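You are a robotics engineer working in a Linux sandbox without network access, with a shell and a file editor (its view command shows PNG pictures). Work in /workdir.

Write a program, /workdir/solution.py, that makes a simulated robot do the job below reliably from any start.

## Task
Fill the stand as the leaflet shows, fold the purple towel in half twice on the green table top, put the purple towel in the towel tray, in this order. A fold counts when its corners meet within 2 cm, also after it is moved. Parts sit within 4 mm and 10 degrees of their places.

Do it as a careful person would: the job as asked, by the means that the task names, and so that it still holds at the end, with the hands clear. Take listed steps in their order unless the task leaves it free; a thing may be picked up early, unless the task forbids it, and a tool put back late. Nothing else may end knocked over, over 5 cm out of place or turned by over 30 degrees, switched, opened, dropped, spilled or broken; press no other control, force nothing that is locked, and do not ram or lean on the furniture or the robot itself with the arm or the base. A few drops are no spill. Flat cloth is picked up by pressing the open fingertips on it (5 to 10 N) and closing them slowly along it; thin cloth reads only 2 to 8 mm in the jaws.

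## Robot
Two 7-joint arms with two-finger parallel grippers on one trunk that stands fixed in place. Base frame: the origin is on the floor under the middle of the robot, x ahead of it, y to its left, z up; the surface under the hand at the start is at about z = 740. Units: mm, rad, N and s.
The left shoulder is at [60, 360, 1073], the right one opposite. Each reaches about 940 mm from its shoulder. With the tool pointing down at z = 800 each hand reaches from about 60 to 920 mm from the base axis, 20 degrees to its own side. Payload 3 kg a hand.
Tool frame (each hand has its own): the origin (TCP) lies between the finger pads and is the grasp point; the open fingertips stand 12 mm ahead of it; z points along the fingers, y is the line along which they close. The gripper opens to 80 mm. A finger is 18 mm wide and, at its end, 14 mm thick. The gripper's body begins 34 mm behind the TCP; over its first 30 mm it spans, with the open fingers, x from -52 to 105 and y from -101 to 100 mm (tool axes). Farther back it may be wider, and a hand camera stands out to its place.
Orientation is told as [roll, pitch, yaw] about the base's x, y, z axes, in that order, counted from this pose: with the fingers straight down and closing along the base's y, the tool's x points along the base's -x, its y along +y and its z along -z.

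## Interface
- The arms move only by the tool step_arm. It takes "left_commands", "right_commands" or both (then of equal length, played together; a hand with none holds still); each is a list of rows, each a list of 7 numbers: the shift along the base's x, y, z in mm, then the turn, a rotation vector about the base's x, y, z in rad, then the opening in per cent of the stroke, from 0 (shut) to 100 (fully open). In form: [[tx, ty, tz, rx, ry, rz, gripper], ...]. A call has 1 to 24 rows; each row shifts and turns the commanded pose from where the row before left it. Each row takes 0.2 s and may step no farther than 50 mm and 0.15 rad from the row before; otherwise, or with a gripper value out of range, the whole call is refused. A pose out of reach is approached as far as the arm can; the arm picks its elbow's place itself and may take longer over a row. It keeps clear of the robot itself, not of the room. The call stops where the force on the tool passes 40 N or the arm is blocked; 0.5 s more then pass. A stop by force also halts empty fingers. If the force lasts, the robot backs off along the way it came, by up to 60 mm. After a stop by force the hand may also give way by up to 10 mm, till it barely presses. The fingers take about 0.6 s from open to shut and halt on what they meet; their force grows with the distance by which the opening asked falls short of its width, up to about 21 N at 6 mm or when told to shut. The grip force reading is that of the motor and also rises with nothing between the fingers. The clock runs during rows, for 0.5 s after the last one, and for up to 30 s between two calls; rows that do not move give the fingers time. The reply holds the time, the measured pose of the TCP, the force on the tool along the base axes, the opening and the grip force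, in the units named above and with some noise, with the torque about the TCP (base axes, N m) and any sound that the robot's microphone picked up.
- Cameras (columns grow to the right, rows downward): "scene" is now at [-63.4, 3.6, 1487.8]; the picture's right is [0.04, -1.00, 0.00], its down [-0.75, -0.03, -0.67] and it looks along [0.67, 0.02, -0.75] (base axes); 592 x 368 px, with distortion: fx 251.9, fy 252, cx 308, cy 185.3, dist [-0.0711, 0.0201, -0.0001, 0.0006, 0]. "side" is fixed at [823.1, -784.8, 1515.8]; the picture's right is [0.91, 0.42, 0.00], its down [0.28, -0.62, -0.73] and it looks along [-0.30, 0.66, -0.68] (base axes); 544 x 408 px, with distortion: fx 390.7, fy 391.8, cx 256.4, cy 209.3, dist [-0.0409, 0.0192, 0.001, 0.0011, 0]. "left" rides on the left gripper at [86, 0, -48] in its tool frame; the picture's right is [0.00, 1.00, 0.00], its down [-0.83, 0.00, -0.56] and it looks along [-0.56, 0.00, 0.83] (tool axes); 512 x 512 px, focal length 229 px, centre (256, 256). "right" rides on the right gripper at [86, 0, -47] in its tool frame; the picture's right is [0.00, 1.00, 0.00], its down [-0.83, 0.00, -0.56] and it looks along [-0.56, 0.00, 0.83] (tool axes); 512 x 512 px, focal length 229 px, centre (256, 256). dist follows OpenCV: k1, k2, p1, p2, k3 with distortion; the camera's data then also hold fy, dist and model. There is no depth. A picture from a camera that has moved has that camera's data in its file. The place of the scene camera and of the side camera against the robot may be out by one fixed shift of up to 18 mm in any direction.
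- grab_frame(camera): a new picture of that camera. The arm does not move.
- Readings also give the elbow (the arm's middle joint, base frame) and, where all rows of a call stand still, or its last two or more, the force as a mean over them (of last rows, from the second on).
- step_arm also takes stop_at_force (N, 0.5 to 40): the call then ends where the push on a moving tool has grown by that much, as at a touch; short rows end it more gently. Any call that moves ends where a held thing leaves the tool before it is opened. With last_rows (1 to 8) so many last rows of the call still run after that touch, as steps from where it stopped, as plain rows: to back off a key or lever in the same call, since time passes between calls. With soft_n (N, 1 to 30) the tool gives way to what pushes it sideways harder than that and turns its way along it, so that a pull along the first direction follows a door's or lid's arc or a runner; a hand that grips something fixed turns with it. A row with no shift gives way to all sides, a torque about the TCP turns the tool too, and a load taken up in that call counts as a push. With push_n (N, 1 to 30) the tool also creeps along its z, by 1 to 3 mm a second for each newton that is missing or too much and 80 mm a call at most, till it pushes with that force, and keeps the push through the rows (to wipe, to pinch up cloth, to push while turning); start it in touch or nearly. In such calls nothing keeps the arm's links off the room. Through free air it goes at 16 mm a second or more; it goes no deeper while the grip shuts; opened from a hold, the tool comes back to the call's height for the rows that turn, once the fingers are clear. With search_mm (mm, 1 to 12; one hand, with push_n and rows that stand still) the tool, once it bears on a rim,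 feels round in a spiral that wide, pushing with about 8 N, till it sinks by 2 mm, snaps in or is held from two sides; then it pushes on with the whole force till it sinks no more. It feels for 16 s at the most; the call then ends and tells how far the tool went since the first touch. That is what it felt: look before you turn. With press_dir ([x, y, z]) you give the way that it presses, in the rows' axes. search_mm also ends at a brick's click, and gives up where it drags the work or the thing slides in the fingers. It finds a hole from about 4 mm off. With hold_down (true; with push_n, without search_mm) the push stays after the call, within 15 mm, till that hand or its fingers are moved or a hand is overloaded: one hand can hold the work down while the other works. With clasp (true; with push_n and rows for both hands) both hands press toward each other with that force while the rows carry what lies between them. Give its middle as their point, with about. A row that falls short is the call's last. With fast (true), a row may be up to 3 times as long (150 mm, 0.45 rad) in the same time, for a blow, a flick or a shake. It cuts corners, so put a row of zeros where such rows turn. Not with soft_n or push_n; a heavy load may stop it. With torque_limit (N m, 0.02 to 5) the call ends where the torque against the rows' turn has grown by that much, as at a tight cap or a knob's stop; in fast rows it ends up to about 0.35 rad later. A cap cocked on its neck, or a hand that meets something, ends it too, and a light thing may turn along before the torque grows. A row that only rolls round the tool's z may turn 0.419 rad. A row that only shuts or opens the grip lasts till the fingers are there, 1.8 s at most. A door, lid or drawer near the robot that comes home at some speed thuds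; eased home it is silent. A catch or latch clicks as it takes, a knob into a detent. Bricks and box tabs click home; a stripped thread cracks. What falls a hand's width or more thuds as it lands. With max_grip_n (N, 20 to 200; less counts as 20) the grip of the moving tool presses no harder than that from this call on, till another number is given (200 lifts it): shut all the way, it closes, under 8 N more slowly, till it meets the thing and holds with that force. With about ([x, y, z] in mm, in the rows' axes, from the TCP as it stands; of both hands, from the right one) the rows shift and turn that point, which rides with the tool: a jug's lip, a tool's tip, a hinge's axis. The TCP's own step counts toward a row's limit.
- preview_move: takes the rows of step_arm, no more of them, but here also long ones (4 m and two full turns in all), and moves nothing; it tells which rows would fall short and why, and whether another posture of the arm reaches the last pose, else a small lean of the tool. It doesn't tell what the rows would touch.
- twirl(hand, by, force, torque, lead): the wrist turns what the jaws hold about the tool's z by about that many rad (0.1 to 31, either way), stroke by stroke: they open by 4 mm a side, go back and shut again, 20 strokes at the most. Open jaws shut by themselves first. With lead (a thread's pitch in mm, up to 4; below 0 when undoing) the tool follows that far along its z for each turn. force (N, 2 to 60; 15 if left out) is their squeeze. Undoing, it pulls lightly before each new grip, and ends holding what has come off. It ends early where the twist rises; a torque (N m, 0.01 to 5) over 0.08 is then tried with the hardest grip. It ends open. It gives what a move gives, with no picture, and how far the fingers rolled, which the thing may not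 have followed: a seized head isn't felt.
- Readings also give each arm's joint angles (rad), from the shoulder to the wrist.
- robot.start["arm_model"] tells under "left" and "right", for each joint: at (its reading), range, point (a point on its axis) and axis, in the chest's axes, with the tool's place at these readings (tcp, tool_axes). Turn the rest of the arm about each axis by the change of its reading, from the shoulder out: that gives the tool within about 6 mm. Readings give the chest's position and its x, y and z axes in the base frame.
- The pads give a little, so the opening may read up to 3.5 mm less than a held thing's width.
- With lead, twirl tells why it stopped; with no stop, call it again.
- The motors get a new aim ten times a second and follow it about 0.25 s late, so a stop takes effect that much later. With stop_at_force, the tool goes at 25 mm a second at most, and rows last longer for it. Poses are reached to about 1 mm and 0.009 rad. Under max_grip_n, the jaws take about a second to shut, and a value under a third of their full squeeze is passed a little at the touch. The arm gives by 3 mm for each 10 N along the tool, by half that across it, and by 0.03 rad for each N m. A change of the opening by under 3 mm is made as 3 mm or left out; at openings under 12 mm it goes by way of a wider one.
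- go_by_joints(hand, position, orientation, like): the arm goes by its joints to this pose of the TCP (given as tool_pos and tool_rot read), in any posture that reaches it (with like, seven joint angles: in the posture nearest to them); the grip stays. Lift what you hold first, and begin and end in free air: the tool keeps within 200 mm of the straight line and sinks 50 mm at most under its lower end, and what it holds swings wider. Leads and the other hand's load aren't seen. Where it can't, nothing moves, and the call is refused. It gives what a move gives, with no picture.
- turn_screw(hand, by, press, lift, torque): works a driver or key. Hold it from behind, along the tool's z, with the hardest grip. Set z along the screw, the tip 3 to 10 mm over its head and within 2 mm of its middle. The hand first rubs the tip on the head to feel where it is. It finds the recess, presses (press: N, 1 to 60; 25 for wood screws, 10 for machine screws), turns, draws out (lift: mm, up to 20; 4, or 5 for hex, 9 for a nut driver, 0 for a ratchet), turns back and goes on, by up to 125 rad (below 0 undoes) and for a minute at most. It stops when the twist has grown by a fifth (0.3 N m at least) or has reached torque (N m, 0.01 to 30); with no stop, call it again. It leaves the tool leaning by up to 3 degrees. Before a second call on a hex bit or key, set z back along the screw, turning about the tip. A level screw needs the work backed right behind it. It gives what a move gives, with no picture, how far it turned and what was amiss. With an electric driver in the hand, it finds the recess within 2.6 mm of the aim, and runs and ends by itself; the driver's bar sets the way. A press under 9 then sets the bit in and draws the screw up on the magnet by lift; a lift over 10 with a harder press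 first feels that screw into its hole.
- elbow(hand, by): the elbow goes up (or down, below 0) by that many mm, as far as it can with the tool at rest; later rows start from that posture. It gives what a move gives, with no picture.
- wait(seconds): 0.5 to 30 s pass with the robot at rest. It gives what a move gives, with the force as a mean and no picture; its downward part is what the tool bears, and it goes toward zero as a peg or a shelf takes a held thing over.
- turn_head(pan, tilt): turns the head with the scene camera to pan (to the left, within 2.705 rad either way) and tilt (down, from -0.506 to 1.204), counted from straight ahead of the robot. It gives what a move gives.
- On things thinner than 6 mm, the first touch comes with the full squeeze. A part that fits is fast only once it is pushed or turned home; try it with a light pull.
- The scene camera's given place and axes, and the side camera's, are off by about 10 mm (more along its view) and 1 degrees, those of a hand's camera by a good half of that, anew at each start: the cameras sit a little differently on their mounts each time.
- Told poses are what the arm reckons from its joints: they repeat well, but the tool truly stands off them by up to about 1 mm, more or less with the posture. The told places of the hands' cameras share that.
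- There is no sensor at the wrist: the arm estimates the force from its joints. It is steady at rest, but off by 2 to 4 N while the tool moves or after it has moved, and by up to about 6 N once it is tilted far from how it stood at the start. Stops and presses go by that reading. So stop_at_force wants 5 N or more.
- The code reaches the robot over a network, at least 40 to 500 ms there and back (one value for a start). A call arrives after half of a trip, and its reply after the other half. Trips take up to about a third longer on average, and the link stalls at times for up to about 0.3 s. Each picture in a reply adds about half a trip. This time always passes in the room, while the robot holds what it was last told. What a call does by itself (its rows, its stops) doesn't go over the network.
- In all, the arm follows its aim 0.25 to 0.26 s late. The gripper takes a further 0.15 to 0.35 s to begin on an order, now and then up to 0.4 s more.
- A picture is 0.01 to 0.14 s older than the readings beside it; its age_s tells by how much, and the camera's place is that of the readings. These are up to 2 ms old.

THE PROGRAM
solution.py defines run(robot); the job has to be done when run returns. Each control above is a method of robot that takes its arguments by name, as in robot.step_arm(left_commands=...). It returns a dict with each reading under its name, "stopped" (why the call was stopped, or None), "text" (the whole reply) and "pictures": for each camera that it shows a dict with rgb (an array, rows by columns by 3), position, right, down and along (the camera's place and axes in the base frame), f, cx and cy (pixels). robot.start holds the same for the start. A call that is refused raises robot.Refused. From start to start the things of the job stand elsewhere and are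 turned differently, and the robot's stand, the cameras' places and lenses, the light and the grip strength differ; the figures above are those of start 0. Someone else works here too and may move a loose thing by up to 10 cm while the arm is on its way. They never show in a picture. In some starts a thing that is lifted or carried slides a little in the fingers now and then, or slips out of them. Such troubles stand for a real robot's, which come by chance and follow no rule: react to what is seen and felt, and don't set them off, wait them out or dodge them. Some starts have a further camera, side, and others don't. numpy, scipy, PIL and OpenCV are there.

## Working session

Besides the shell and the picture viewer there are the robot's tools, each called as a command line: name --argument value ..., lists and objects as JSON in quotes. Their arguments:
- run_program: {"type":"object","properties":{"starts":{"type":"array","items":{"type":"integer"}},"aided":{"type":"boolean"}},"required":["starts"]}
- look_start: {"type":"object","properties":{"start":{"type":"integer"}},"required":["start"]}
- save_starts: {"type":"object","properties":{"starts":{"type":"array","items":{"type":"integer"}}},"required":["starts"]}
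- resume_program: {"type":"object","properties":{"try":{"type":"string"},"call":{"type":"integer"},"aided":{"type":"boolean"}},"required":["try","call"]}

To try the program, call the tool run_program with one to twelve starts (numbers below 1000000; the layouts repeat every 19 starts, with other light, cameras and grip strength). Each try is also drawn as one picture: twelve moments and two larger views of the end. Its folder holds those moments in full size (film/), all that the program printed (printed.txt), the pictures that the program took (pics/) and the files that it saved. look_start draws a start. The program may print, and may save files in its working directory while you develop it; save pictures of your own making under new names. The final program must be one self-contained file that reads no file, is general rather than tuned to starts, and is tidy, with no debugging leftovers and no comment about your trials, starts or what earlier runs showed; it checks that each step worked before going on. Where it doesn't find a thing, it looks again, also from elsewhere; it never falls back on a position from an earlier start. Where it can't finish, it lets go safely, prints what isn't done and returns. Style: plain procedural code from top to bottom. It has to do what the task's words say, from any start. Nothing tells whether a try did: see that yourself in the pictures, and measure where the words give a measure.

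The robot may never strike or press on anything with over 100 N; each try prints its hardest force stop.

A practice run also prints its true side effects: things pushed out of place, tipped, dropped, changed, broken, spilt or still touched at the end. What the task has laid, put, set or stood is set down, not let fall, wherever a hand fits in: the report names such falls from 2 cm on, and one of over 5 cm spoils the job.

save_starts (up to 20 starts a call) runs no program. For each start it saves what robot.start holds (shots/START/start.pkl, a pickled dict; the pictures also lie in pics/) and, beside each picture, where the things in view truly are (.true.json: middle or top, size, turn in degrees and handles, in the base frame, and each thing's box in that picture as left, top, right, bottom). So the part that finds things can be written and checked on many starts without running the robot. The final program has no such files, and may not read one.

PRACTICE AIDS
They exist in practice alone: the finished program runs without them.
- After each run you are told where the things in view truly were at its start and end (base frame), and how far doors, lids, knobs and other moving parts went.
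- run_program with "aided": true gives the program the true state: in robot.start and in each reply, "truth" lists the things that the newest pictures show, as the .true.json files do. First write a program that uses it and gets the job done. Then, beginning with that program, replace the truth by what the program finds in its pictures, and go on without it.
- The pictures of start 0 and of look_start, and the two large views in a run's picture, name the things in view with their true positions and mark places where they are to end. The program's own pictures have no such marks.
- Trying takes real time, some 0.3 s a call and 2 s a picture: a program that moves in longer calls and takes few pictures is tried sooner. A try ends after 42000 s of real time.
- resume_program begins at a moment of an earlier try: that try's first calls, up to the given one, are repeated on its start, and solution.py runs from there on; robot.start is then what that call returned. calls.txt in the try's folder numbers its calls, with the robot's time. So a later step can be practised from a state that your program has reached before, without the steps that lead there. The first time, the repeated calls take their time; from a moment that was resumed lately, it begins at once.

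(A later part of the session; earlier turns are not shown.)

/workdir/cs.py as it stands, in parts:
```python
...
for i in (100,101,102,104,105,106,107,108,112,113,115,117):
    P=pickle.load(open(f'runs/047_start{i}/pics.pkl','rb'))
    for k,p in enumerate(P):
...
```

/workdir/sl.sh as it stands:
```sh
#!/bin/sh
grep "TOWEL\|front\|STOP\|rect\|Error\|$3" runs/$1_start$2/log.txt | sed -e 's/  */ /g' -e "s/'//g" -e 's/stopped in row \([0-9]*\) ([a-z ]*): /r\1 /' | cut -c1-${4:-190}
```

```bash
cd /workdir && ls runs | grep -E '^047' | sed 's/047_start//' | tr '\n' ','; echo; python3 fe.py 047 $(ls runs | grep -E '^047_start[0-9]+$' | sed 's/047_start//' | paste -sd,) | cut -c1-170; echo; python3 fe.py 049 101,106,115,114,116,118,103,109,110,111,119,121 | grep -v 'fold_l' | cut -c1-170
```

```text
100,101,102,104,105,106,107,108,112,113,115,117,
100 [168] fold_l 136x458 r17 g5.0/4.6>4.6/4.6  [2, 3] d=[19, 10] [1, 0] d=[4, -12]
100 [181] fold_c 137x230 r10 g8.5>7.0  order [0, 1, 2, 3] along [103, 110, 115, 106] across [62, 69, 67, 47] z [27, 8, 3, 3] MAX 22
100 [205] carry_ 141x229 r8 g17.4>11.2  order [0, 1, 2, 3] along [108, 110, 115, 100] across [60, 68, 66, 57] z [26, 14, 7, 7] MAX 18
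100 [300] fold_l 137x455 r10 g7.2/7.6>4.0/4.0  [1, 0] d=[12, 3] [2, 3] d=[5, -5]
100 [313] fold_c 140x228 r9 g13.7>12.8  order [3, 2, 1, 0] along [101, 111, 113, 110] across [66, 72, 66, 55] z [24, 11, 7, 3] MAX 17
100 [337] carry_ 141x228 r10 g13.9>11.4  order [3, 2, 0, 1] along [108, 109, 98, 112] across [67, 73, 64, 66] z [27, 16, 7, 7] MAX 14
102 [193] fold_l 135x458 r15 g8.0/8.4>3.8/4.5  [2, 3] d=[5, -10] [1, 0] d=[12, 8]
102 [206] fold_c 138x244 r20 g7.3>4.5  order [3, 2, 1, 0] along [-92, 116, 120, 112] across [52, 61, 69, 58] z [29, 17, 7, 3] MAX 213
102 [292] fold_l 137x450 r14 g7.7/8.0>4.2/4.2  [0, 1] d=[3, -3] [3, 2] d=[12, 0]
102 [305] fold_c 138x226 r11 g12.6>7.3  order [1, 0, 3, 2] along [98, 109, 111, 111] across [66, 68, 67, 54] z [20, 16, 10, 3] MAX 18
102 [326] carry_ 141x230 r11 g15.0>12.6  order [1, 0, 3, 2] along [100, 112, 116, 106] across [68, 70, 66, 59] z [23, 18, 13, 7] MAX 16
104 [306] fold_l 137x461 r18 g4.8/5.4>4.8/4.8  [2, 3] d=[5, 11] [1, 0] d=[10, -14]
104 [319] fold_c 139x229 r10 g8.1>6.9  order [0, 1, 2, 3] along [104, 109, 113, 103] across [58, 69, 67, 63] z [26, 12, 6, 3] MAX 13
104 [343] carry_ 141x231 r14 g18.3>12.6  order [0, 1, 2, 3] along [107, 112, 116, 100] across [48, 61, 64, 74] z [25, 15, 7, 7] MAX 27
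105 [284] fold_l 135x457 r16 g2.9/8.4>2.7/4.2  [2, 3] d=[7, -13] [1, 0] d=[-1, 12]
105 [297] fold_c 138x229 r7 g7.8>6.7  order [3, 2, 1, 0] along [109, 112, 118, 106] across [60, 68, 59, 59] z [24, 20, 8, 3] MAX 12
105 [318] carry_ 139x232 r7 g16.6>15.1  order [3, 2, 1, 0] along [109, 112, 116, 102] across [65, 70, 60, 65] z [25, 19, 8, 7] MAX 14
105 [409] fold_l 137x451 r18 g8.0/4.2>2.7/4.0  [2, 3] d=[9, -6] [1, 0] d=[18, 9]
105 [422] fold_c 138x225 r5 g9.2>6.5  order [3, 2, 1, 0] along [97, 113, 113, 107] across [60, 66, 69, 50] z [24, 14, 7, 3] MAX 20
105 [443] carry_ 141x227 r12 g15.1>12.4  order [3, 2, 1, 0] along [100, 115, 116, 109] across [60, 67, 68, 51] z [24, 19, 11, 7] MAX 18
106 [327] fold_l 98x330 r39 g4.5/4.5>15.3/4.2  [0, 1] d=[26, -4] [2, 3] d=[-14, -3]
106 [413] fold_l 129x296 r36 g4.8/8.5>4.6/4.6  [0, 1] d=[79, -25] [2, 3] d=[-5, 2]
107 [237] fold_l 137x456 r13 g4.5/3.8>4.3/3.4  [2, 3] d=[4, -8] [1, 0] d=[12, 9]
107 [250] fold_c 136x230 r11 g8.8>6.8  order [3, 2, 1, 0] along [104, 113, 114, 106] across [66, 69, 70, 58] z [24, 18, 8, 3] MAX 15
107 [271] carry_ 141x230 r9 g16.8>15.1  order [3, 2, 1, 0] along [104, 114, 117, 101] across [66, 69, 69, 67] z [25, 20, 10, 7] MAX 16
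107 [341] fold_l 138x457 r13 g4.5/8.5>4.2/4.2  [2, 3] d=[3, -8] [1, 0] d=[8, 5]
107 [354] fold_c 139x228 r7 g8.4>6.6  order [3, 2, 1, 0] along [107, 114, 113, 108] across [67, 71, 70, 61] z [24, 15, 9, 3] MAX 11
107 [375] carry_ 140x229 r7 g15.8>14.8  order [3, 2, 1, 0] along [107, 112, 111, 98] across [62, 67, 64, 61] z [25, 15, 8, 7] MAX 15
108 [191] fold_l 136x457 r7 g14.0/13.7>4.5/2.5 LEFT  [2, 3] d=[6, -2] [1, 0] d=[15, 1]
108 [207] fold_c 137x230 r11 g11.8>7.6  order [3, 2, 1, 0] along [96, 115, 112, 111] across [64, 63, 70, 54] z [26, 16, 12, 3] MAX 19
108 [226] carry_ 139x228 r8 g17.4>15.4  order [3, 2, 1, 0] along [95, 117, 116, 111] across [67, 59, 67, 53] z [29, 19, 13, 7] MAX 23
108 [378] fold_l 135x460 r13 g8.1/5.0>4.8/4.8  [3, 2] d=[-3, -9] [0, 1] d=[12, 8]
108 [391] fold_c 139x231 r8 g9.0>6.7  order [2, 3, 0, 1] along [105, 116, 112, 104] across [70, 65, 73, 61] z [26, 17, 8, 3] MAX 14
108 [412] carry_ 142x227 r8 g17.6>12.3  order [2, 3, 0, 1] along [105, 117, 113, 75] across [69, 61, 66, 13] z [30, 16, 7, 7] MAX 65
112 [164] fold_l 137x456 r18 g6.8/8.0>3.8/3.0  [2, 3] d=[0, -4] [1, 0] d=[13, 5]
112 [177] fold_c 136x229 r11 g7.0>6.2  order [3, 2, 1, 0] along [100, 112, 112, 108] across [66, 68, 70, 55] z [24, 16, 7, 3] MAX 15
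112 [198] carry_ 140x229 r10 g16.2>14.5  order [3, 2, 1, 0] along [105, 115, 114, 105] across [67, 65, 68, 62] z [26, 15, 8, 7] MAX 11
112 [324] fold_l 137x455 r15 g4.2/4.0>4.0/3.5  [2, 3] d=[4, -5] [1, 0] d=[13, 1]
112 [337] fold_c 137x228 r12 g10.0>7.2  order [3, 2, 1, 0] along [97, 113, 112, 112] across [63, 62, 70, 56] z [28, 15, 10, 3] MAX 16
112 [358] carry_ 140x230 r10 g16.5>14.2  order [3, 2, 1, 0] along [99, 116, 115, 105] across [64, 63, 70, 61] z [24, 23, 13, 7] MAX 17
113 [199] fold_l 262x446 r29 g4.2/7.7>4.0 LEFT  [3, 2] d=[9, -3] [0, 1] d=[-6, -1]
113 [317] fold_l 262x447 r23 g4.0/0.0>4.0  [3, 2] d=[6, -3] [1, 0] d=[15, 1]
113 [347] fold_l 137x461 r14 g6.6/7.7>4.2/4.0  [2, 3] d=[9, -9] [1, 0] d=[12, 10]
113 [360] fold_c 140x230 r13 g9.0>5.9  order [3, 2, 1, 0] along [106, 114, 116, 107] across [60, 64, 73, 59] z [23, 15, 10, 3] MAX 16
113 [383] carry_ 142x231 r11 g16.5>14.5  order [3, 2, 1, 0] along [105, 115, 114, 103] across [58, 67, 74, 67] z [27, 20, 8, 7] MAX 19
115 [194] fold_l 272x450 r11 g>  [2, 3] d=[18, 1] [1, 0] d=[11, -12]
115 [206] fold_l 273x450 r10 g>  [2, 3] d=[17, 1] [1, 0] d=[10, -12]
115 [217] fold_l 273x450 r10 g>  [2, 3] d=[17, 1] [1, 0] d=[10, -12]
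115 [228] fold_l 273x450 r10 g>  [2, 3] d=[17, 1] [1, 0] d=[10, -12]
115 [239] fold_l 273x450 r10 g>  [2, 3] d=[17, 1] [1, 0] d=[10, -12]
115 [250] fold_l 273x450 r10 g>  [2, 3] d=[17, 1] [1, 0] d=[10, -12]
115 [261] fold_l 273x450 r10 g>  [2, 3] d=[17, 1] [1, 0] d=[10, -12]
115 [272] fold_l 273x450 r10 g>  [2, 3] d=[17, 1] [1, 0] d=[10, -12]
115 [283] fold_l 273x450 r10 g>  [2, 3] d=[17, 1] [1, 0] d=[10, -12]
115 [294] fold_l 273x450 r10 g>  [2, 3] d=[17, 1] [1, 0] d=[10, -12]
115 [305] fold_l 273x450 r10 g>  [2, 3] d=[17, 1] [1, 0] d=[10, -12]
115 [316] fold_l 273x450 r10 g>  [2, 3] d=[17, 1] [1, 0] d=[10, -12]
115 [327] fold_l 273x450 r10 g>  [2, 3] d=[17, 1] [1, 0] d=[11, -12]
115 [338] fold_l 273x450 r10 g>  [2, 3] d=[17, 1] [1, 0] d=[10, -12]
115 [349] fold_l 273x450 r10 g>  [2, 3] d=[17, 1] [1, 0] d=[10, -12]
115 [360] fold_l 273x450 r10 g>  [2, 3] d=[17, 1] [1, 0] d=[11, -12]
115 [371] fold_l 273x450 r10 g>  [2, 3] d=[17, 1] [1, 0] d=[10, -12]
115 [382] fold_l 273x450 r10 g>  [2, 3] d=[17, 1] [1, 0] d=[11, -12]
115 [393] fold_l 273x450 r10 g>  [2, 3] d=[17, 1] [1, 0] d=[10, -12]
115 [404] fold_l 273x450 r10 g>  [2, 3] d=[17, 1] [1, 0] d=[10, -12]
115 [415] fold_l 273x450 r10 g>  [2, 3] d=[17, 1] [1, 0] d=[10, -12]
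115 [426] fold_l 273x450 r10 g>  [2, 3] d=[17, 1] [1, 0] d=[10, -12]
115 [437] fold_l 273x450 r11 g>  [2, 3] d=[17, 1] [1, 0] d=[11, -12]
115 [448] fold_l 273x450 r11 g>  [2, 3] d=[17, 1] [1, 0] d=[11, -12]
117 [335] fold_l 133x461 r14 g6.4/6.4>5.6/6.0  [2, 3] d=[0, 14] [1, 0] d=[-9, -16]
117 [348] fold_c 134x260 r12 g8.4>6.4  order [1, 0, 2, 3] along [-77, -95, 133, 119] across [39, 32, 64, 64] z [44, 24, 4, 3] MAX 231

106 [327] fold_c 142x229 r9 g7.3>6.3  order [3, 2, 1, 0] along [107, 113, 114, 103] across [61, 71, 69, 54] z [20, 14, 8, 3] MAX 20
106 [357] carry_ 142x230 r9 g14.5>13.8  order [3, 2, 0, 1] along [105, 112, 99, 117] across [58, 69, 63, 68] z [24, 16, 7, 7] MAX 19
115 [315] fold_c 138x230 r8 g13.0>6.6  order [3, 2, 1, 0] along [100, 116, 113, 108] across [68, 66, 65, 61] z [21, 20, 10, 3] MAX 16
115 [346] carry_ 139x232 r10 g16.0>14.8  order [3, 2, 1, 0] along [99, 117, 116, 102] across [70, 67, 63, 65] z [24, 19, 11, 7] MAX 18
114 [189] fold_c 144x231 r15 g10.1>7.0  order [2, 3, 0, 1] along [101, 99, 122, 82] across [53, 71, 57, 44] z [29, 17, 4, 2] MAX 42
114 [212] carry_ 143x235 r14 g14.3>12.3  order [2, 3, 0, 1] along [104, 103, 127, 104] across [49, 72, 54, 67] z [25, 14, 8, 7] MAX 30
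103 [328] fold_c 140x233 r17 g7.3>5.9  order [3, 2, 1, 0] along [95, 98, 121, 103] across [61, 73, 47, 71] z [20, 13, 8, 3] MAX 35
103 [351] carry_ 145x232 r15 g12.7>12.2  order [3, 1, 2, 0] along [102, 125, 103, 103] across [60, 42, 70, 72] z [24, 16, 15, 7] MAX 37
109 [282] fold_c 140x231 r7 g10.7>9.0  order [3, 2, 1, 0] along [96, 109, 115, 106] across [60, 67, 68, 54] z [23, 16, 12, 3] MAX 20
109 [305] carry_ 143x231 r8 g15.7>13.6  order [3, 2, 1, 0] along [96, 112, 117, 100] across [59, 68, 67, 61] z [28, 18, 11, 7] MAX 23
110 [470] fold_c 140x230 r9 g8.5>4.5  order [3, 2, 1, 0] along [95, 113, 115, 108] across [49, 65, 71, 55] z [24, 15, 5, 3] MAX 30
111 [381] fold_c 145x235 r16 g8.8>6.6  order [3, 2, 1, 0] along [96, 92, 122, 102] across [67, 73, 43, 74] z [22, 14, 5, 4] MAX 42
111 [404] carry_ 145x235 r16 g13.4>12.6  order [3, 2, 1, 0] along [100, 98, 125, 104] across [61, 68, 38, 74] z [27, 16, 15, 7] MAX 41
119 [423] fold_c 139x228 r12 g9.4>6.2  order [3, 2, 1, 0] along [99, 112, 107, 105] across [63, 64, 73, 60] z [24, 17, 13, 3] MAX 13
119 [455] carry_ 142x228 r7 g14.4>12.4  order [3, 2, 1, 0] along [101, 111, 113, 97] across [60, 65, 72, 70] z [28, 19, 13, 7] MAX 17
121 [370] fold_c 139x232 r11 g7.4>7.0  order [2, 3, 1, 0] along [116, 111, 93, 117] across [56, 73, 67, 53] z [19, 8, 6, 4] MAX 28
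121 [393] carry_ 140x225 r8 g14.3>12.4  order [2, 3, 1, 0] along [118, 114, 87, 122] across [44, 63, 70, 45] z [20, 9, 8, 7] MAX 43
```

```bash
cd /workdir && for s in 106 115 114 103 109 111 119 121; do echo == $s; grep -E 'CHECK|VERDICT|AFTER|top_tip|outer_tips|felt_height|NO SHOT' runs/049_start$s/log.txt | sed -e 's/  */ /g' | tr '\n' '|' | sed -e 's/\[[0-9]*\] [0-9]*\/[0-9]* //g' -e 's/= felt_height/h/g' -e 's/ 0\.[0-9]s//g' | cut -c1-900; echo; done
```

```text
== 106
CHECK 0 [[-7, -4], [4, 3], [2, 4], [-13, -8]] z [20, 14, 8, 3] MAX 19.7|= outer_tips [[2.5 2.5]|= top_tip [-7.5 -2. ]|h 763.00|h 765.20|VERDICT False|AFTER [] [[-6, -5], [3, 2], [2, 3], [-13, -9]] z [20, 14, 8, 3] MAX 19.3|CHECK 1 [[-10, -6], [2, 1], [-4, -12], [1, 6]] z [24, 16, 7, 7] MAX 19.1|= outer_tips [[0.5 7. ]|= top_tip [-9. -4.]|h 766.70|h 768.90|VERDICT False|h 769.50|h 768.30|h 767.10|h 765.70|h 762.40|AFTER [769.5 768.3 767.1 765.7 762.4] [[-9, -6], [3, 2], [-6, -13], [-1, 4]] z [24, 16, 7, 7] MAX 18.1|

== 115
CHECK 0 [[3, -11], [1, 5], [0, 2], [-4, -2]] z [21, 20, 10, 3] MAX 15.8|= outer_tips [[ 0. 4.5]|= top_tip [ 2.5 -10.5]|h 764.10|h 765.80|VERDICT True|AFTER [] [[4, -10], [1, 5], [1, 2], [-4, -2]] z [21, 18, 10, 3] MAX 15.6|CHECK 1 [[5, -13], [2, 5], [-2, 4], [1, -10]] z [24, 19, 11, 7] MAX 18.2|= outer_tips [[2.5 3.5]|= top_tip [ 6. -11.5]|h 768.00|h 769.60|VERDICT True|h 768.80|h 767.10|h 764.60|AFTER [768.8 767.1 764.6] [[10, -13], [5, 6], [1, 3], [2, -11]] z [23, 17, 11, 7] MAX 20.0|

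== 114
CHECK 0 [[-15, -10], [3, -12], [-11, 11], [-24, -29]] z [29, 17, 4, 2] MAX 42.4|= outer_tips [[ 3.5 -14.5]|= top_tip [-17. -13.]|VERDICT False|AFTER [] [[-15, -10], [3, -12], [-11, 11], [-24, -29]] z [29, 17, 4, 2] MAX 42.4|CHECK 1 [[-19, -9], [4, -11], [-14, 13], [-1, -10]] z [25, 14, 8, 7] MAX 30.2|= outer_tips [[ 5.5 -13.5]|= top_tip [-17. -8.5]|VERDICT False|h 768.10|h 766.00|h 765.50|h 762.90|h 759.30|AFTER [768.1 766. 765.5 762.9 759.3] [[-15, -4], [6, -8], [-11, 16], [2, -9]] z [26, 16, 8, 7] MAX 29.4|

== 103
CHECK 0 [[-6, -18], [6, -15], [-20, 8], [4, -10]] z [20, 13, 8, 3] MAX 34.7|= outer_tips [[ 7. -16.5]|= top_tip [ -4. -29.5]|VERDICT False|AFTER [] [[-6, -18], [6, -15], [-20, 8], [4, -10]] z [20, 13, 8, 3] MAX 34.7|CHECK 1 [[-9, -11], [-26, 12], [2, -9], [4, -9]] z [24, 16, 15, 7] MAX 37.2|= outer_tips [[ 4. -10.5]|= top_tip [ -6.5 -12. ]|VERDICT False|h 769.70|h 767.10|h 766.40|h 766.00|h 764.70|AFTER [769.7 767.1 766.4 766. 764.7] [[-1, -8], [-26, 13], [4, -6], [5, -7]] z [24, 16, 14, 7] MAX 37.3|

== 109
CHECK 0 [[-5, -15], [1, -3], [3, 3], [-12, -6]] z [23, 16, 12, 3] MAX 20.2|= outer_tips [[2.5 2.5]|= top_tip [ -7. -16.5]|VERDICT False|AFTER [] [[-5, -15], [1, -3], [3, 3], [-12, -6]] z [23, 16, 12, 3] MAX 20.2|CHECK 1 [[-8, -16], [0, 0], [0, 5], [-7, -12]] z [28, 18, 11, 7] MAX 22.6|= outer_tips [[-1. 5.5]|= top_tip [-10.5 -16.5]|VERDICT False|h 769.00|h 767.20|h 766.10|h 764.00|h 762.70|AFTER [769. 767.2 766.1 764. 762.7] [[-9, -17], [-1, 0], [-1, 5], [-8, -13]] z [27, 18, 11, 7] MAX 23.3|

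== 111
CHECK 0 [[-2, -17], [4, -21], [-25, 9], [5, -12]] z [22, 14, 5, 4] MAX 42.4|= outer_tips [[ 6. -13.5]|= top_tip [ -0.5 -18. ]|VERDICT False|AFTER [] [[-2, -17], [4, -21], [-25, 9], [5, -12]] z [22, 14, 5, 4] MAX 42.4|CHECK 1 [[-7, -14], [1, -16], [-29, 11], [6, -10]] z [27, 16, 15, 7] MAX 41.2|= outer_tips [[ 6.5 -10.5]|= top_tip [ -7. -14.]|VERDICT False|h 768.70|h 765.70|h 765.00|h 764.60|h 763.20|AFTER [768.7 765.7 765. 764.6 763.2] [[-3, -11], [-29, 13], [3, -13], [7, -8]] z [24, 16, 14, 7] MAX 42.1|

== 119
CHECK 0 [[-3, -11], [-1, 2], [7, -3], [-6, -5]] z [24, 17, 13, 3] MAX 13.5|= outer_tips [[ 7.5 -2.5]|= top_tip [ -3.5 -10.5]|h 763.60|h 765.60|VERDICT False|AFTER [] [[-3, -9], [0, 3], [7, -2], [-6, -5]] z [24, 16, 13, 3] MAX 13.6|CHECK 1 [[-6, -9], [-1, 1], [6, 3], [4, -14]] z [28, 19, 13, 7] MAX 17.1|= outer_tips [[5. 3. ]|= top_tip [-6.5 -7.5]|h 767.20|h 770.00|VERDICT False|h 770.00|h 768.60|h 767.50| hs = [felt_height(bot, scene, corner + _D['tips'][1] @ sides + d * inward, bearing(inward)) for d in ((23, 11, 5) if r else (110, 23, 17, 11, 5))] if intray else []| File "solution.py", line 1734, in felt_height|

== 121
CHECK 0 [[-9, 4], [8, -2], [2, -20], [-12, 5]] z [19, 8, 6, 4] MAX 28.2|= outer_tips [[ 8.5 -2. ]|= top_tip [-9. 4.5]|VERDICT False|AFTER [] [[-9, 4], [8, -2], [2, -20], [-12, 5]] z [19, 8, 6, 4] MAX 28.2|CHECK 1 [[-22, 9], [-3, 6], [4, -22], [-20, 13]] z [20, 9, 8, 7] MAX 42.5|= outer_tips [[-1. 4.5]|= top_tip [-18.5 10. ]|h 766.80|h 771.10|VERDICT False|h 769.40|h 767.70|h 766.40|h 764.60|h 764.50|AFTER [769.4 767.7 766.4 764.6 764.5] [[-20, 12], [6, -23], [-2, 7], [-20, 15]] z [18, 10, 9, 7] MAX 46.1|
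```

```bash
cd /workdir && grep -n -B6 -A14 'arm near' runs/049_start106/log.txt | sed -e 's/  */ /g' | cut -c1-330 | head -40; echo; grep -n -B8 -A8 'force on the tool passed' runs/049_start106/log.txt | sed -e 's/  */ /g' | cut -c1-260 | tail -20; grep -c 'arm near' runs/04[79]_start*/log.txt | grep -v ':0'; diff src_ctx12a/p5_fold.py src/p5_fold.py | head -60
```

```text
777-[319] 688/3953 . 6 l [479.1, 342.7, 873.9] [-2.09 0.28 0.44] F[-1.5, -0.6, 1.1] g49.9 r [279.6, -2.5, 875.3] [ 1.04 0.28 -0.46] F[-0.2, -0.5, 0.6] g49.9 
778-[319] 688/3953 < release None
779-[319] 688/3953 < lay_layers True
780-[319] 688/3953 < fold_lengthwise True
781-[319] 688/3953 > give_up_hold 
782-[319] 688/3953 < give_up_hold None
783:[320] 690/3956 . 20 l [480.7, 339.3, 895.4] [-1.93 0.27 0.41] F[-0.4, 0.7, 2.4] g80.0 r [298.0, -5.4, 894.6] [ 0.96 0.28 -0.42] F[-0.9, -0.2, 1.0] g80.0 STOP stopped in row 4 (left hand): the arm was blocked (arm near the other arm); the commanded pose is now the measured one
784-[321] 692/3961 . 18 l [483.1, 335.4, 922.7] [-1.68 0.28 0.35] F[0.4, -0.5, 0.6] g80.0 NOTE left hand out of reach, approached as far as the arm can: row 4 (row 4: the arm would meet the other arm; short by 13.0 mm and 0.122 rad) NOTE stops so far: 1
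785-[322] 693/3963 . 11 r [297.9, -5.3, 894.4] [ 0.96 0.28 -0.42] F[0.4, -0.9, 0.7] g80.0 NOTE right hand out of reach, approached as far as the arm can: row 1 (row 1: the arm would meet the other arm; short by 11.0 mm and 0.052 rad) NOTE stops so far: 1
786-[323] 693/3965 pic 65 left
787-[324] 693/3966 pic 66 right
788-[324] 693/3966 TOWEL [[387, -85, 743], [393, -103, 749], [620, 291, 745], [615, 309, 743]] open 0.53 top 762.0
789-[324] 693/3966 seen 63756 [([396, -102], 1.7, 0.3), ([611, 309], 2.2, 2.0), ([509, 362], 1.7, 0.1), ([281, -20], 1.8, 0.4)]
790-[324] 693/3966 rect [456.31 131.18 -0.54] [137.76 463.75] 17.5
791-[325] 698/3977 . 16 l [515.9, 300.8, 1109.4] [0. 0.3 0.01] F[2.1, -0.8, -0.8] g80.0 r [515.0, -37.7, 1109.9] [-0. 0.3 0. ] F[2.3, -0.7, -0.1] g80.0 NOTE stops so far: 1
792-[326] 698/3978 pic 67 left
793-[327] 698/3979 pic 68 right
794-[327] 698/3979 TOWEL [[387, -85, 743], [393, -103, 749], [620, 291, 745], [615, 309, 743]] open 0.53 top 762.0
795-[327] 698/3979 seen 63192 [([393, -101], 1.7, 0.2), ([616, 290], 2.1, 1.3), ([509, 361], 1.6, 0.3), ([281, -21], 1.8, 0.4)]
796-[327] 698/3979 rect [455.02 129.39 -0.54] [137.59 459.08] 15.6
797-[327] 698/3979 = folds_shown 1 0.0s

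850-[357] 754/4200 AFTER [] [[-6, -5], [3, 2], [2, 3], [-13, -9]] z [20, 14, 8, 3] MAX 19.3
851-[357] 754/4200 TRAY ([466.0, -246.0, 752.0], -87.0)
852-[357] 754/4200 = lies_in_tray False 0.0s
853-[357] 754/4200 > carry_to_tray 
854-[358] 754/4201 > pinch {right:[371.12 -54.14 764. -0.59 0. 0.2 ]} 70.00 [0.55 0.83]
855-[359] 759/4207 . 21 r [371.8, -54.0, 789.4] [-0.59 -0. 0.2 ] F[1.5, -0.5, 2.2] g70.0 NOTE stops so far: 1
856-[360] 761/4214 . 7 {'stop_at_force': 7, 'max_grip_n': 200} r [371.1, -53.8, 763.8] [-0.59 -0. 0.2 ] F[4.2, 0.7, 0.5] g70.0 NOTE stops so far: 1
857-[361] 762/4222 . 5 {'push_n': 8} r [371.4, -53.5, 761.4] [-0.58 -0. 0.19] F[3.1, -3.4, 6.5] g70.0 NOTE stops so far: 1
858:[362] 763/4229 . 19 {'push_n': 8} r [372.2, -51.1, 761.2] [-0.58 0. 0.2 ] F[2.7, -1.4, 2.6] g57.4 STOP stopped in row 3 (right hand): the force on the tool passed its limit at 40 N (the readings are from after the stop); the commanded pose is now the me
859-[363] 768/4267 . 15 {'push_n': 8} r [387.5, -28.3, 765.3] [-0.58 -0. 0.2 ] F[0.1, -2.5, 10.6] g14.5 NOTE stops so far: 2, the hardest at 40 N
860-[364] 768/4280 . 1 r [387.5, -28.3, 765.3] [-0.58 -0. 0.2 ] F[0.2, -2.5, 10.5] g14.5 NOTE stops so far: 2, the hardest at 40 N
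861-[364] 768/4280 < pinch None
862-[365] 774/4364 . 24 r [582.1, -219.7, 979.0] [-1.39 0. -0.01] F[2.2, 0.7, -0.2] g14.2 NOTE stops so far: 2, the hardest at 40 N
863-[366] 775/4381 . 3 r [604.9, -263.1, 980.0] [-1.52 0. -0.01] F[2.0, 1.3, -1.2] g14.2 NOTE stops so far: 2, the hardest at 40 N
864-[367] 775/4383 pic 74 right
865-[367] 775/4383 = find ([0. 0. 0.] 0.00) 0.0s
866-[367] 775/4383 > lay_layers {right:<(5, 6)>} 60 0
runs/049_start106/log.txt:1
7a8
> PACKET_OFFSET = 24.0
47c48,49
<         if lay_fits(ways, points, gap):
---
>         lifts = {hand: np.linspace(at_level(picks[hand], way[0, 2]), way[0], 4) for hand, way in ways.items()}
>         if lay_fits(ways, points, gap) and all(clearance(pose, 20, points) > 5 for hand in ways for pose in lifts[hand]):
49c51
<             if can_follow(bot, {hand: [picks[hand], at_level(picks[hand], way[0, 2]), *way] for hand, way in ways.items()}):
---
>             if can_follow(bot, {hand: [picks[hand], lifts[hand][0], *way] for hand, way in ways.items()}):
97c99
<     spot, yaw = hems + 15 * open_side - (PACKET_GAP / 2 - 5) * hem_side, bearing(hem_side) - np.pi / 2
---
>     spot, yaw = hems + PACKET_OFFSET * open_side - (PACKET_GAP / 2 - 5) * hem_side, bearing(hem_side) - np.pi / 2
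125,126c127,129
<     offset = np.r_[3.5 * heading(towel.place[2]), 0, SIDE[scene.flipper] * SKEW, 0, 0]
<     options = (({hand: pose - lead * offset for hand, pose in hems.items()}, strip_ways(mat, lead, span, roll))
---
>     offsets = {hand: np.r_[offset * heading(towel.place[2]), 0, SIDE[scene.flipper] * SKEW, 0, 0]
>                for hand, offset in ((scene.flipper, 5.2), (OTHER[scene.flipper], 8.0))}
>     options = (({hand: hems[hand] - lead * offsets[hand] for hand in HANDS}, strip_ways(mat, lead, span, roll))
158c161
<         spot = scene.tray.place[:2] + 68 * forward + 15 * turned(open_side, turn)
---
>         spot = scene.tray.place[:2] + 58 * forward + PACKET_OFFSET * turned(open_side, turn)
160a164
>         way[0, :2] += 12 * forward
194a199,250
> # ---------------------------------------------------------------- checking the folded towel
> 
> def top_tip(view, corner, sides, z):
>     """Where the top layer ends, counted from the corner along both sides: there the purple first gets duller."""
>     purple = np.log(np.maximum(view.rgb @ (0.5, -1.0, 0.5), 2))
>     steps, tip = np.arange(-34, 12, 0.5), np.full(2, -14.0)
>     for axis in (1, 0, 1, 0):
>         spots = lattice(steps, tip[1 - axis] - np.arange(5, 15))[:, ::1 - 2 * axis]
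>         profile = sample(view, purple, at_height(corner + spots @ sides, z)).reshape(len(steps), -1).mean(axis=1)
>         drop = np.nan_to_num(profile[:-4] - profile[4:])
>         tip[axis] = steps[np.argmax((drop[:-1] > 0.08) & (drop[:-1] >= drop[1:])) + 2]
>     return tip
> 
> 
> def outer_tips(view, corner, sides, z):
>     """The tips that stand out farthest toward the open side, between the sides and toward the hems."""
>     spots = spots_round((0, 0), 28, 0.5)
>     cloth = sample(view, view.tone[..., :2].min(axis=2), at_height(corner + spots @ sides, z)) > 0.2
>     return spots[np.argmax(spots @ heading(np.radians([25, 45, 65])) + 100 * cloth[:, None], axis=0)]
> 
> 
> def felt_height(bot, scene, spot, yaw):
>     """The height at which the shut fingers of the right hand bear on the spot; not a number if they don't get there."""
>     poses = [pose_at(spot, TABLE + 22, wrist_yaw("right", spot, yaw + turn)) for turn in (0.0, np.pi)]
>     poses = [pose for pose in poses if hands_fit({"right": pose}, obstacles(scene), 2, 0.0)]
>     if not (poses and travel(bot, {"right": raised(poses[0], 30)}, level=TABLE + 70, opening=0.0)):
>         return np.nan
>     move(bot, {"right": poses[0]}, step=5, stop_at_force=7)
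>     set_fingers(bot, ["right"], [0] * 5, push_n=8)
>     pressed = tool_pose(bot, "right")
>     move(bot, {"right": at_level(pressed, TABLE + 70)}, step=25)
```

```bash
cd /workdir && cat f1d.py; python3 f1d.py 29 | cut -c1-150
```

```text
# all fold-1 pinches: true offset toward top half, inset, yaw skew, gaps, result
import re,glob,sys,numpy as np
np.set_printoptions(precision=1,suppress=True,linewidth=200)
rows=[]
for f in sorted(glob.glob('runs/0[2345]*_start*/log.txt')):
    run=f.split('/')[1]
    if int(run[:3])<int(sys.argv[1]): continue
    L=[re.sub(r'\s+',' ',l) for l in open(f)]; C=None; st=None
    for l in L:
        if 'TOWEL [[' in l:
            C=np.array(eval(l[l.index('[['):l.index(']]')+2]),float)
            if st and st.get('picks') and 'done' in st:
                C0=st['C0']; out=[]
                for k,(h,p) in enumerate(st['picks'].items()):
                    i=np.argsort(np.linalg.norm(C0[:,:2]-p[:2],axis=1))[:2]; a,b=C0[i[0],:2],C0[i[1],:2]
                    fw=st.get('fw')
                    if fw is None: continue
                    if (a-b)@fw>0: a,b=b,a; i=i[::-1]   # a: rear half = lies on the table? 
                    u=(a-b)/np.linalg.norm(a-b); m=(a+b)/2; n=np.array([-u[1],u[0]]); n*=np.sign(n@(C0[:,:2].mean(0)-m))
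                    off=(p[:2]-m)@u; ins=(p[:2]-m)@n; sk=(p[3]-np.arctan2(n[1],n[0])+np.pi)%(2*np.pi)-np.pi
                    D=C[i[0],:2]-C[i[1],:2]; w=np.array([-fw[1],fw[0]]); w*=np.sign(w[1])*(1 if h=='left' else -1)
                    g=st['gaps']; out.append(f"{h[0]} off {off:5.1f} ins {ins:4.1f} w {np.linalg.norm(a-b):3.0f} sk {sk:5.2f} g {g[0][k] if g else '':>4}>{g[-1][k] if g else '':>4} d {-(D@fw):4.0f} {D@w:4.0f}")
                print(run.replace('_start',':'),st['n'],st['gap'],f"fw{fw[0]:+.0f}" if fw is not None else '',' | '.join(out),st.get('left',''))
                st=None
        if '> fold_l' in l: st=dict(C0=C,n=l.split()[0],gaps=[])
        if st is None: continue
        if '< fold_l' in l: st['done']=1
        if '> pinch {' in l and 'picks' not in st:
            st['picks']={h:np.array(v.split(),float) for h,v in re.findall(r'(left|right):\[([^\]]*)\]',l)}; st['gap']=l.split()[-1][:2]
        if 'done' not in st and re.search(r' \. \d+ ',l):
            g=re.findall(r' g([\d.]+)',l)
            if len(g)==2 and max(map(float,g))<25:
                st['gaps'].append(g); P=[np.array(eval(v),float) for v in re.findall(r' [lr] (\[[^\]]*\])',l)]
                if P[0][2]>800 and 'fw' not in st:
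                    c=st['C0'][:,:2].mean(0); u=P[0][:2]-P[1][:2]; u=np.array([u[1],-u[0]])/np.linalg.norm(u); st['fw']=-u*np.sign(u@((P[0]+P[1])[:2]/2-c))
            if 'left the tool' in l: st['left']='LEFT'
        if '> release' in l and 'done' not in st:
            m=re.search(r'\} \[([^\]]*)\]',l)
            if m: st['fw']=np.array(m[1].split(),float)
        if '< lay_layers False' in l and 'fw' not in st: st['fw']=np.array([-1.,0])
029:20 [274] 48 fw-1 l off   1.3 ins 20.7 w 272 sk  0.02 g  3.8> 3.8 d    5   -3 | r off  -1.4 ins 20.3 w 267 sk -0.00 g  4.2> 3.8 d    2    2 
029:26 [270] 48 fw+1 l off  -1.9 ins 20.8 w 271 sk  0.02 g  4.2> 3.8 d    7    1 | r off  -1.0 ins 19.1 w 269 sk -0.00 g  4.2> 4.2 d    5   -0 
029:29 [243] 48 fw-1 l off   1.8 ins 21.6 w 270 sk -0.03 g  4.6> 4.3 d   -4    5 | r off   0.6 ins 22.5 w 269 sk -0.02 g  4.7> 4.6 d    1   -6 
029:3 [204] 48 fw-1 l off  -4.5 ins 23.4 w 272 sk  0.02 g  7.7> 3.8 d    6   -1 | r off  -0.5 ins 20.7 w 267 sk  0.01 g  6.3> 5.6 d    1    6 
029:4 [184] 48 fw-1 l off  -0.9 ins 21.4 w 270 sk  0.01 g  4.3> 4.1 d    2   -2 | r off   1.2 ins 20.9 w 272 sk  0.03 g  4.3> 4.1 d    3    3 
034:39 [217] 48 fw-1 l off  -0.6 ins 20.6 w 271 sk -0.46 g  4.2> 3.8 d    8    5 | r off   0.5 ins 21.0 w 278 sk -0.41 g  4.5> 4.2 d    0   -3 
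034:40 [275] 48 fw-1 l off  -0.4 ins 22.8 w 276 sk -0.25 g  4.4> 4.2 d    1    6 | r off  -0.5 ins 21.4 w 276 sk -0.27 g  4.4> 4.2 d    3   -5 
034:43 [238] 48 fw-1 l off  -4.7 ins 22.3 w 276 sk -0.40 g  3.6> 3.5 d   62    9 | r off   0.8 ins 20.2 w 276 sk -0.44 g  4.3> 3.6 d   13   -1 
034:45 [193] 48 fw-1 l off  -3.0 ins 19.1 w 272 sk -0.25 g  4.0> 4.0 d    8    6 | r off   0.8 ins 21.1 w 275 sk -0.22 g  4.0> 4.0 d    4   -6 
034:46 [205] 48 fw-1 l off   0.4 ins 19.6 w 274 sk -0.47 g  4.3> 4.0 d   -3   10 | r off  -3.7 ins 21.4 w 275 sk -0.48 g  8.9> 4.0 d    8   -7 
034:47 [233] 48 fw-1 l off   2.1 ins 20.6 w 275 sk  0.23 g  5.0> 4.6 d   12  -16 | r off   1.7 ins 20.5 w 277 sk  0.29 g  4.2> 3.8 d  -14   15 
034:48 [171] 48   LEFT
034:48 [233] 48 fw-1 l off   1.7 ins 20.9 w 273 sk -0.47 g  4.2> 3.8 d   16   10 | r off   4.3 ins 21.5 w 277 sk -0.43 g  6.0> 3.7 d   13  -11 
034:48 [380] 48 fw-1 l off   2.2 ins 21.1 w 275 sk -0.45 g  8.5> 4.1 d   17   15 | r off   3.7 ins 19.9 w 276 sk -0.40 g  6.6> 6.1 d    8  -15 
034:49 [197] 48 fw-1 l off   0.5 ins 21.9 w 273 sk  0.22 g  4.3> 4.3 d    7   -4 | r off   1.7 ins 21.5 w 278 sk  0.26 g  6.6> 3.9 d    3    6 
034:50 [165] 48 fw-1 l off  -3.0 ins 22.1 w 275 sk -0.39 g  3.6> 3.4 d    9    5 | r off   0.2 ins 20.9 w 271 sk -0.45 g  4.2> 3.8 d    4   -3 
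034:53 [293] 48 fw-1 l off  -3.6 ins 21.4 w 278 sk -0.41 g  4.2> 3.9 d    6    9 | r off  -4.7 ins 20.0 w 271 sk -0.43 g  6.9> 3.6 d    5   -9 
047:100 [168] 48 fw-1 l off   2.9 ins 19.6 w 275 sk  0.39 g  5.0> 4.6 d    4  -12 | r off   3.3 ins 20.1 w 272 sk  0.35 g  4.6> 4.6 d   19   10 
047:100 [300] 48 fw-1 l off   2.1 ins 21.6 w 273 sk  0.37 g  7.2> 4.0 d    5   -5 | r off   3.4 ins 19.9 w 277 sk  0.31 g  7.6> 4.0 d   12    3 
047:102 [193] 48 fw-1 l off   4.3 ins 18.6 w 274 sk -0.37 g  8.0> 3.8 d   12    8 | r off   3.4 ins 20.8 w 275 sk -0.33 g  8.4> 4.5 d    5  -10 
047:102 [292] 48 fw-1 l off   1.7 ins 20.0 w 277 sk -0.30 g  7.7> 4.2 d   12   -0 | r off   0.9 ins 22.4 w 265 sk -0.34 g  8.0> 4.2 d    3   -3 
047:104 [306] 48 fw-1 l off   2.6 ins 21.9 w 272 sk  0.37 g  4.8> 4.8 d   10  -14 | r off   1.6 ins 21.2 w 268 sk  0.32 g  5.4> 4.8 d    5   11 
047:105 [284] 48 fw-1 l off   5.1 ins 21.0 w 276 sk -0.37 g  2.9> 2.7 d   -1   12 | r off   5.7 ins 19.6 w 275 sk -0.34 g  8.4> 4.2 d    8  -13 
047:105 [409] 48 fw-1 l off   4.9 ins 22.4 w 275 sk -0.37 g  8.0> 2.7 d   18    9 | r off   5.1 ins 20.2 w 275 sk -0.35 g  4.2> 4.0 d    9   -6 
047:106 [327] 48 fw-1 l off   2.2 ins 22.5 w 277 sk -0.31 g  4.5> 4.3 d   14    4 | r off  -0.6 ins 19.9 w 272 sk -0.36 g  4.5> 4.0 d   39   -7 
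047:106 [413] 48 fw-1 l off   5.2 ins 22.3 w 268 sk -0.35 g  4.8> 4.6 d    5    2 | r off   4.2 ins 20.3 w 279 sk -0.31 g  8.5> 4.6 d   83   23 
047:107 [237] 48 fw-1 l off   3.0 ins 22.6 w 272 sk -0.40 g  4.5> 4.3 d   12    9 | r off   5.8 ins 20.8 w 274 sk -0.35 g  3.8> 3.4 d    3   -8 
047:107 [341] 48 fw-1 l off   2.5 ins 21.2 w 276 sk -0.32 g  4.5> 4.2 d    8    5 | r off   3.7 ins 21.5 w 275 sk -0.38 g  8.5> 4.2 d    3   -8 
047:108 [191] 48 fw-1 l off   1.5 ins 20.9 w 277 sk -0.31 g 14.0> 4.5 d   15    1 | r off   1.8 ins 21.4 w 273 sk -0.33 g 13.7> 2.5 d    6   -2 LEFT
047:108 [378] 48 fw-1 l off   3.5 ins 20.2 w 273 sk -0.37 g  8.1> 4.8 d   12    8 | r off   3.0 ins 20.8 w 276 sk -0.33 g  5.0> 4.8 d   -3   -9 
047:112 [164] 48 fw-1 l off   0.9 ins 20.0 w 273 sk -0.32 g  6.8> 3.8 d   13    6 | r off   4.9 ins 20.4 w 276 sk -0.36 g  8.0> 3.0 d   -0   -4 
047:112 [324] 48 fw-1 l off   2.6 ins 22.1 w 276 sk -0.31 g  4.2> 4.0 d   13    1 | r off   4.3 ins 20.9 w 273 sk -0.36 g  4.0> 3.5 d    4   -5 
047:113 [199] 48 fw-1 l off   1.4 ins 23.4 w 275 sk -0.36 g  4.2> 4.0 d  205    3 | r off   6.0 ins 21.1 w 275 sk -0.33 g  7.7> 0.0 d  271   -0 LEFT
047:113 [317] 48 fw-1 l off   2.5 ins 22.3 w 276 sk -0.36 g  4.0> 4.0 d  231    3 | r off   5.7 ins 21.3 w 277 sk -0.32 g  0.0> 0.0 d  271    0 
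047:113 [347] 48 fw-1 l off   0.1 ins 23.1 w 273 sk -0.34 g  6.6> 4.2 d   12   10 | r off   5.0 ins 21.1 w 277 sk -0.37 g  7.7> 4.0 d    9   -9 
047:117 [335] 48 fw-1 l off   3.2 ins 19.9 w 266 sk  0.33 g  6.4> 5.6 d   -9  -16 | r off   5.3 ins 20.0 w 275 sk  0.41 g  6.4> 6.0 d   -0   14 
049:101 [334] 48 fw-1 l off   6.0 ins 20.9 w 273 sk  0.32 g  4.6> 4.3 d   -8  -18 | r off   8.1 ins 20.6 w 275 sk  0.37 g  4.6> 4.3 d  -14   22 
049:101 [386] 48 fw-1 l off   4.4 ins 21.7 w 276 sk  0.37 g  1.0> 1.0 d  267   -7 | r off   6.3 ins 20.5 w 274 sk  0.32 g  4.0> 4.0 d  233    6 
049:103 [285] 48 fw-1 l off  10.0 ins 19.6 w 276 sk -0.32 g  0.0> 0.0 d  264   27 | r off   0.2 ins 19.8 w 272 sk -0.37 g  5.1> 5.1 d  230  -24 
049:103 [315] 48 fw-1 l off   7.9 ins 20.2 w 276 sk -0.35 g  3.0> 2.7 d  -24   18 | r off   2.3 ins 20.0 w 273 sk -0.39 g  4.3> 4.1 d   11  -18 
049:106 [236] 48 fw-1 l off   6.7 ins 22.7 w 274 sk  0.33 g  7.6> 0.0 d  258   -2 | r off   7.5 ins 20.6 w 278 sk  0.36 g  8.5> 0.0 d  263   -1 LEFT
049:106 [265] 48 fw-1 l off   5.2 ins 21.5 w 274 sk  0.32 g  4.6> 4.6 d  232   -8 | r off   7.5 ins 20.6 w 275 sk  0.35 g  0.0> 0.0 d  271    6 
049:106 [309] 48 fw-1 l off   6.8 ins 22.3 w 273 sk  0.36 g  4.0> 3.8 d   13  -13 | r off   6.5 ins 20.6 w 273 sk  0.38 g  7.6> 3.9 d   14   13 
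049:109 [211] 48 fw-1 l off   9.3 ins 20.0 w 276 sk -0.37 g  8.4> 4.6 d  -21   18 | r off   4.3 ins 21.4 w 276 sk -0.33 g  8.7> 4.6 d  -10  -20 
049:109 [269] 48 fw-1 l off   7.7 ins 19.6 w 275 sk -0.34 g  8.4> 3.8 d   14   10 | r off   3.5 ins 20.0 w 275 sk -0.38 g  4.3> 4.1 d   10   -8 
049:110 [413] 48 fw-1 l off   7.4 ins 20.2 w 277 sk -0.37 g  4.1> 3.8 d  -25   20 | r off   3.8 ins 23.8 w 275 sk -0.33 g  4.3> 4.3 d   15  -22 
049:110 [457] 48 fw-1 l off   4.0 ins 20.8 w 276 sk -0.31 g  4.3> 4.1 d   16    8 | r off   0.9 ins 24.1 w 274 sk -0.36 g  5.5> 5.0 d   11   -6 
049:111 [321] 48 fw-1 l off   8.9 ins 21.7 w 275 sk -0.37 g  8.0> 8.0 d  259    5 | r off   6.4 ins 21.1 w 276 sk -0.33 g  0.0> 0.0 d  269   -3 
049:111 [337] 48 fw-1 l off   6.9 ins 21.9 w 259 sk -0.38 g  7.2> 7.0 d  197    6 | r off   6.5 ins 20.2 w 269 sk -0.37 g  8.0> 0.0 d  271  -11 LEFT
049:111 [368] 48 fw-1 l off   9.2 ins 21.7 w 273 sk -0.37 g  3.8> 3.6 d  -31   20 | r off   6.8 ins 20.2 w 274 sk -0.34 g  4.2> 4.0 d    7  -20 
049:114 [175] 48 fw-1 l off   6.4 ins 20.8 w 274 sk -0.36 g 14.5> 5.7 d   12   41 | r off   3.4 ins 21.7 w 276 sk -0.40 g 14.2> 4.6 d   15  -22 LEFT
049:114 [324] 48 fw-1 l off  10.6 ins 21.5 w 275 sk -0.38 g  7.3> 4.4 d  -25   20 | r off   5.4 ins 20.1 w 275 sk -0.34 g  8.1> 4.4 d   -9  -22 
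049:115 [211] 48 fw-1 l off   8.0 ins 20.2 w 278 sk -0.32 g  3.1> 2.8 d    1   -7 | r off   3.2 ins 20.7 w 274 sk -0.36 g  7.0> 2.6 d   37   14 
049:115 [256] 48 fw-1 l off   6.7 ins 21.2 w 279 sk -0.33 g  7.1> 4.1 d   -4   20 | r off   4.3 ins 21.1 w 275 sk -0.37 g  7.9> 4.6 d    7  -20 
049:115 [301] 48 fw-1 l off   6.8 ins 20.3 w 276 sk -0.34 g  7.3> 3.7 d    4    5 | r off   4.6 ins 20.0 w 276 sk -0.38 g  7.0> 3.7 d    2  -11 
049:116 [305] 48 fw-1 l off   7.1 ins 23.1 w 274 sk -0.33 g  3.2> 2.9 d    8    6 | r off   3.9 ins 20.6 w 271 sk -0.40 g  4.3> 4.1 d    6   -8 
049:116 [456] 48 fw-1 l off   9.6 ins 21.4 w 279 sk -0.31 g  4.9> 4.6 d  -19   16 | r off   2.9 ins 20.6 w 272 sk -0.35 g  7.5> 4.3 d   -4  -13 
049:118 [168] 48 fw-1 l off   7.0 ins 19.6 w 278 sk -0.27 g  3.8> 3.8 d  210   -5 | r off   5.0 ins 20.9 w 266 sk -0.35 g  8.6> 0.0 d  264    6 LEFT
049:118 [213] 48 fw-1 l off   7.9 ins 21.5 w 275 sk -0.36 g  2.6> 2.6 d  240   -1 | r off   7.6 ins 19.9 w 274 sk -0.31 g  8.0> 0.0 d  257    4 LEFT
049:118 [244] 48 fw-1 l off   6.7 ins 21.0 w 273 sk -0.33 g  3.8> 3.8 d  236    5 | r off   6.5 ins 19.3 w 275 sk -0.36 g  0.0> 0.0 d  267   -2 
049:119 [169] 48 fw-1 l off   4.1 ins 18.1 w 275 sk -0.29 g  4.0> 4.0 d  230  -54 | r off   4.7 ins 21.2 w 273 sk -0.34 g  0.0> 0.0 d  260   64 
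049:119 [255] 48 fw-1 l off   4.1 ins 18.8 w 275 sk -0.30 g 10.4> 4.0 d  233  -42 | r off   5.3 ins 19.6 w 276 sk -0.35 g 11.2> 0.0 d  263   51 LEFT
049:119 [350] 48 fw-1 l off   4.9 ins 18.4 w 273 sk -0.30 g  4.0> 4.0 d   63  -44 | r off   4.3 ins 19.3 w 273 sk -0.35 g  2.6> 0.0 d   46    7 LEFT
049:119 [410] 48 fw-1 l off   3.3 ins 18.0 w 274 sk -0.31 g  4.0> 4.0 d   13    4 | r off   3.9 ins 19.4 w 272 sk -0.36 g  3.8> 3.4 d    6   -2 
049:121 [357] 48 fw-1 l off  12.1 ins 18.9 w 275 sk -0.40 g  4.6> 4.6 d  -14   25 | r off   1.8 ins 21.8 w 277 sk -0.36 g  4.8> 4.8 d   18  -22 
```

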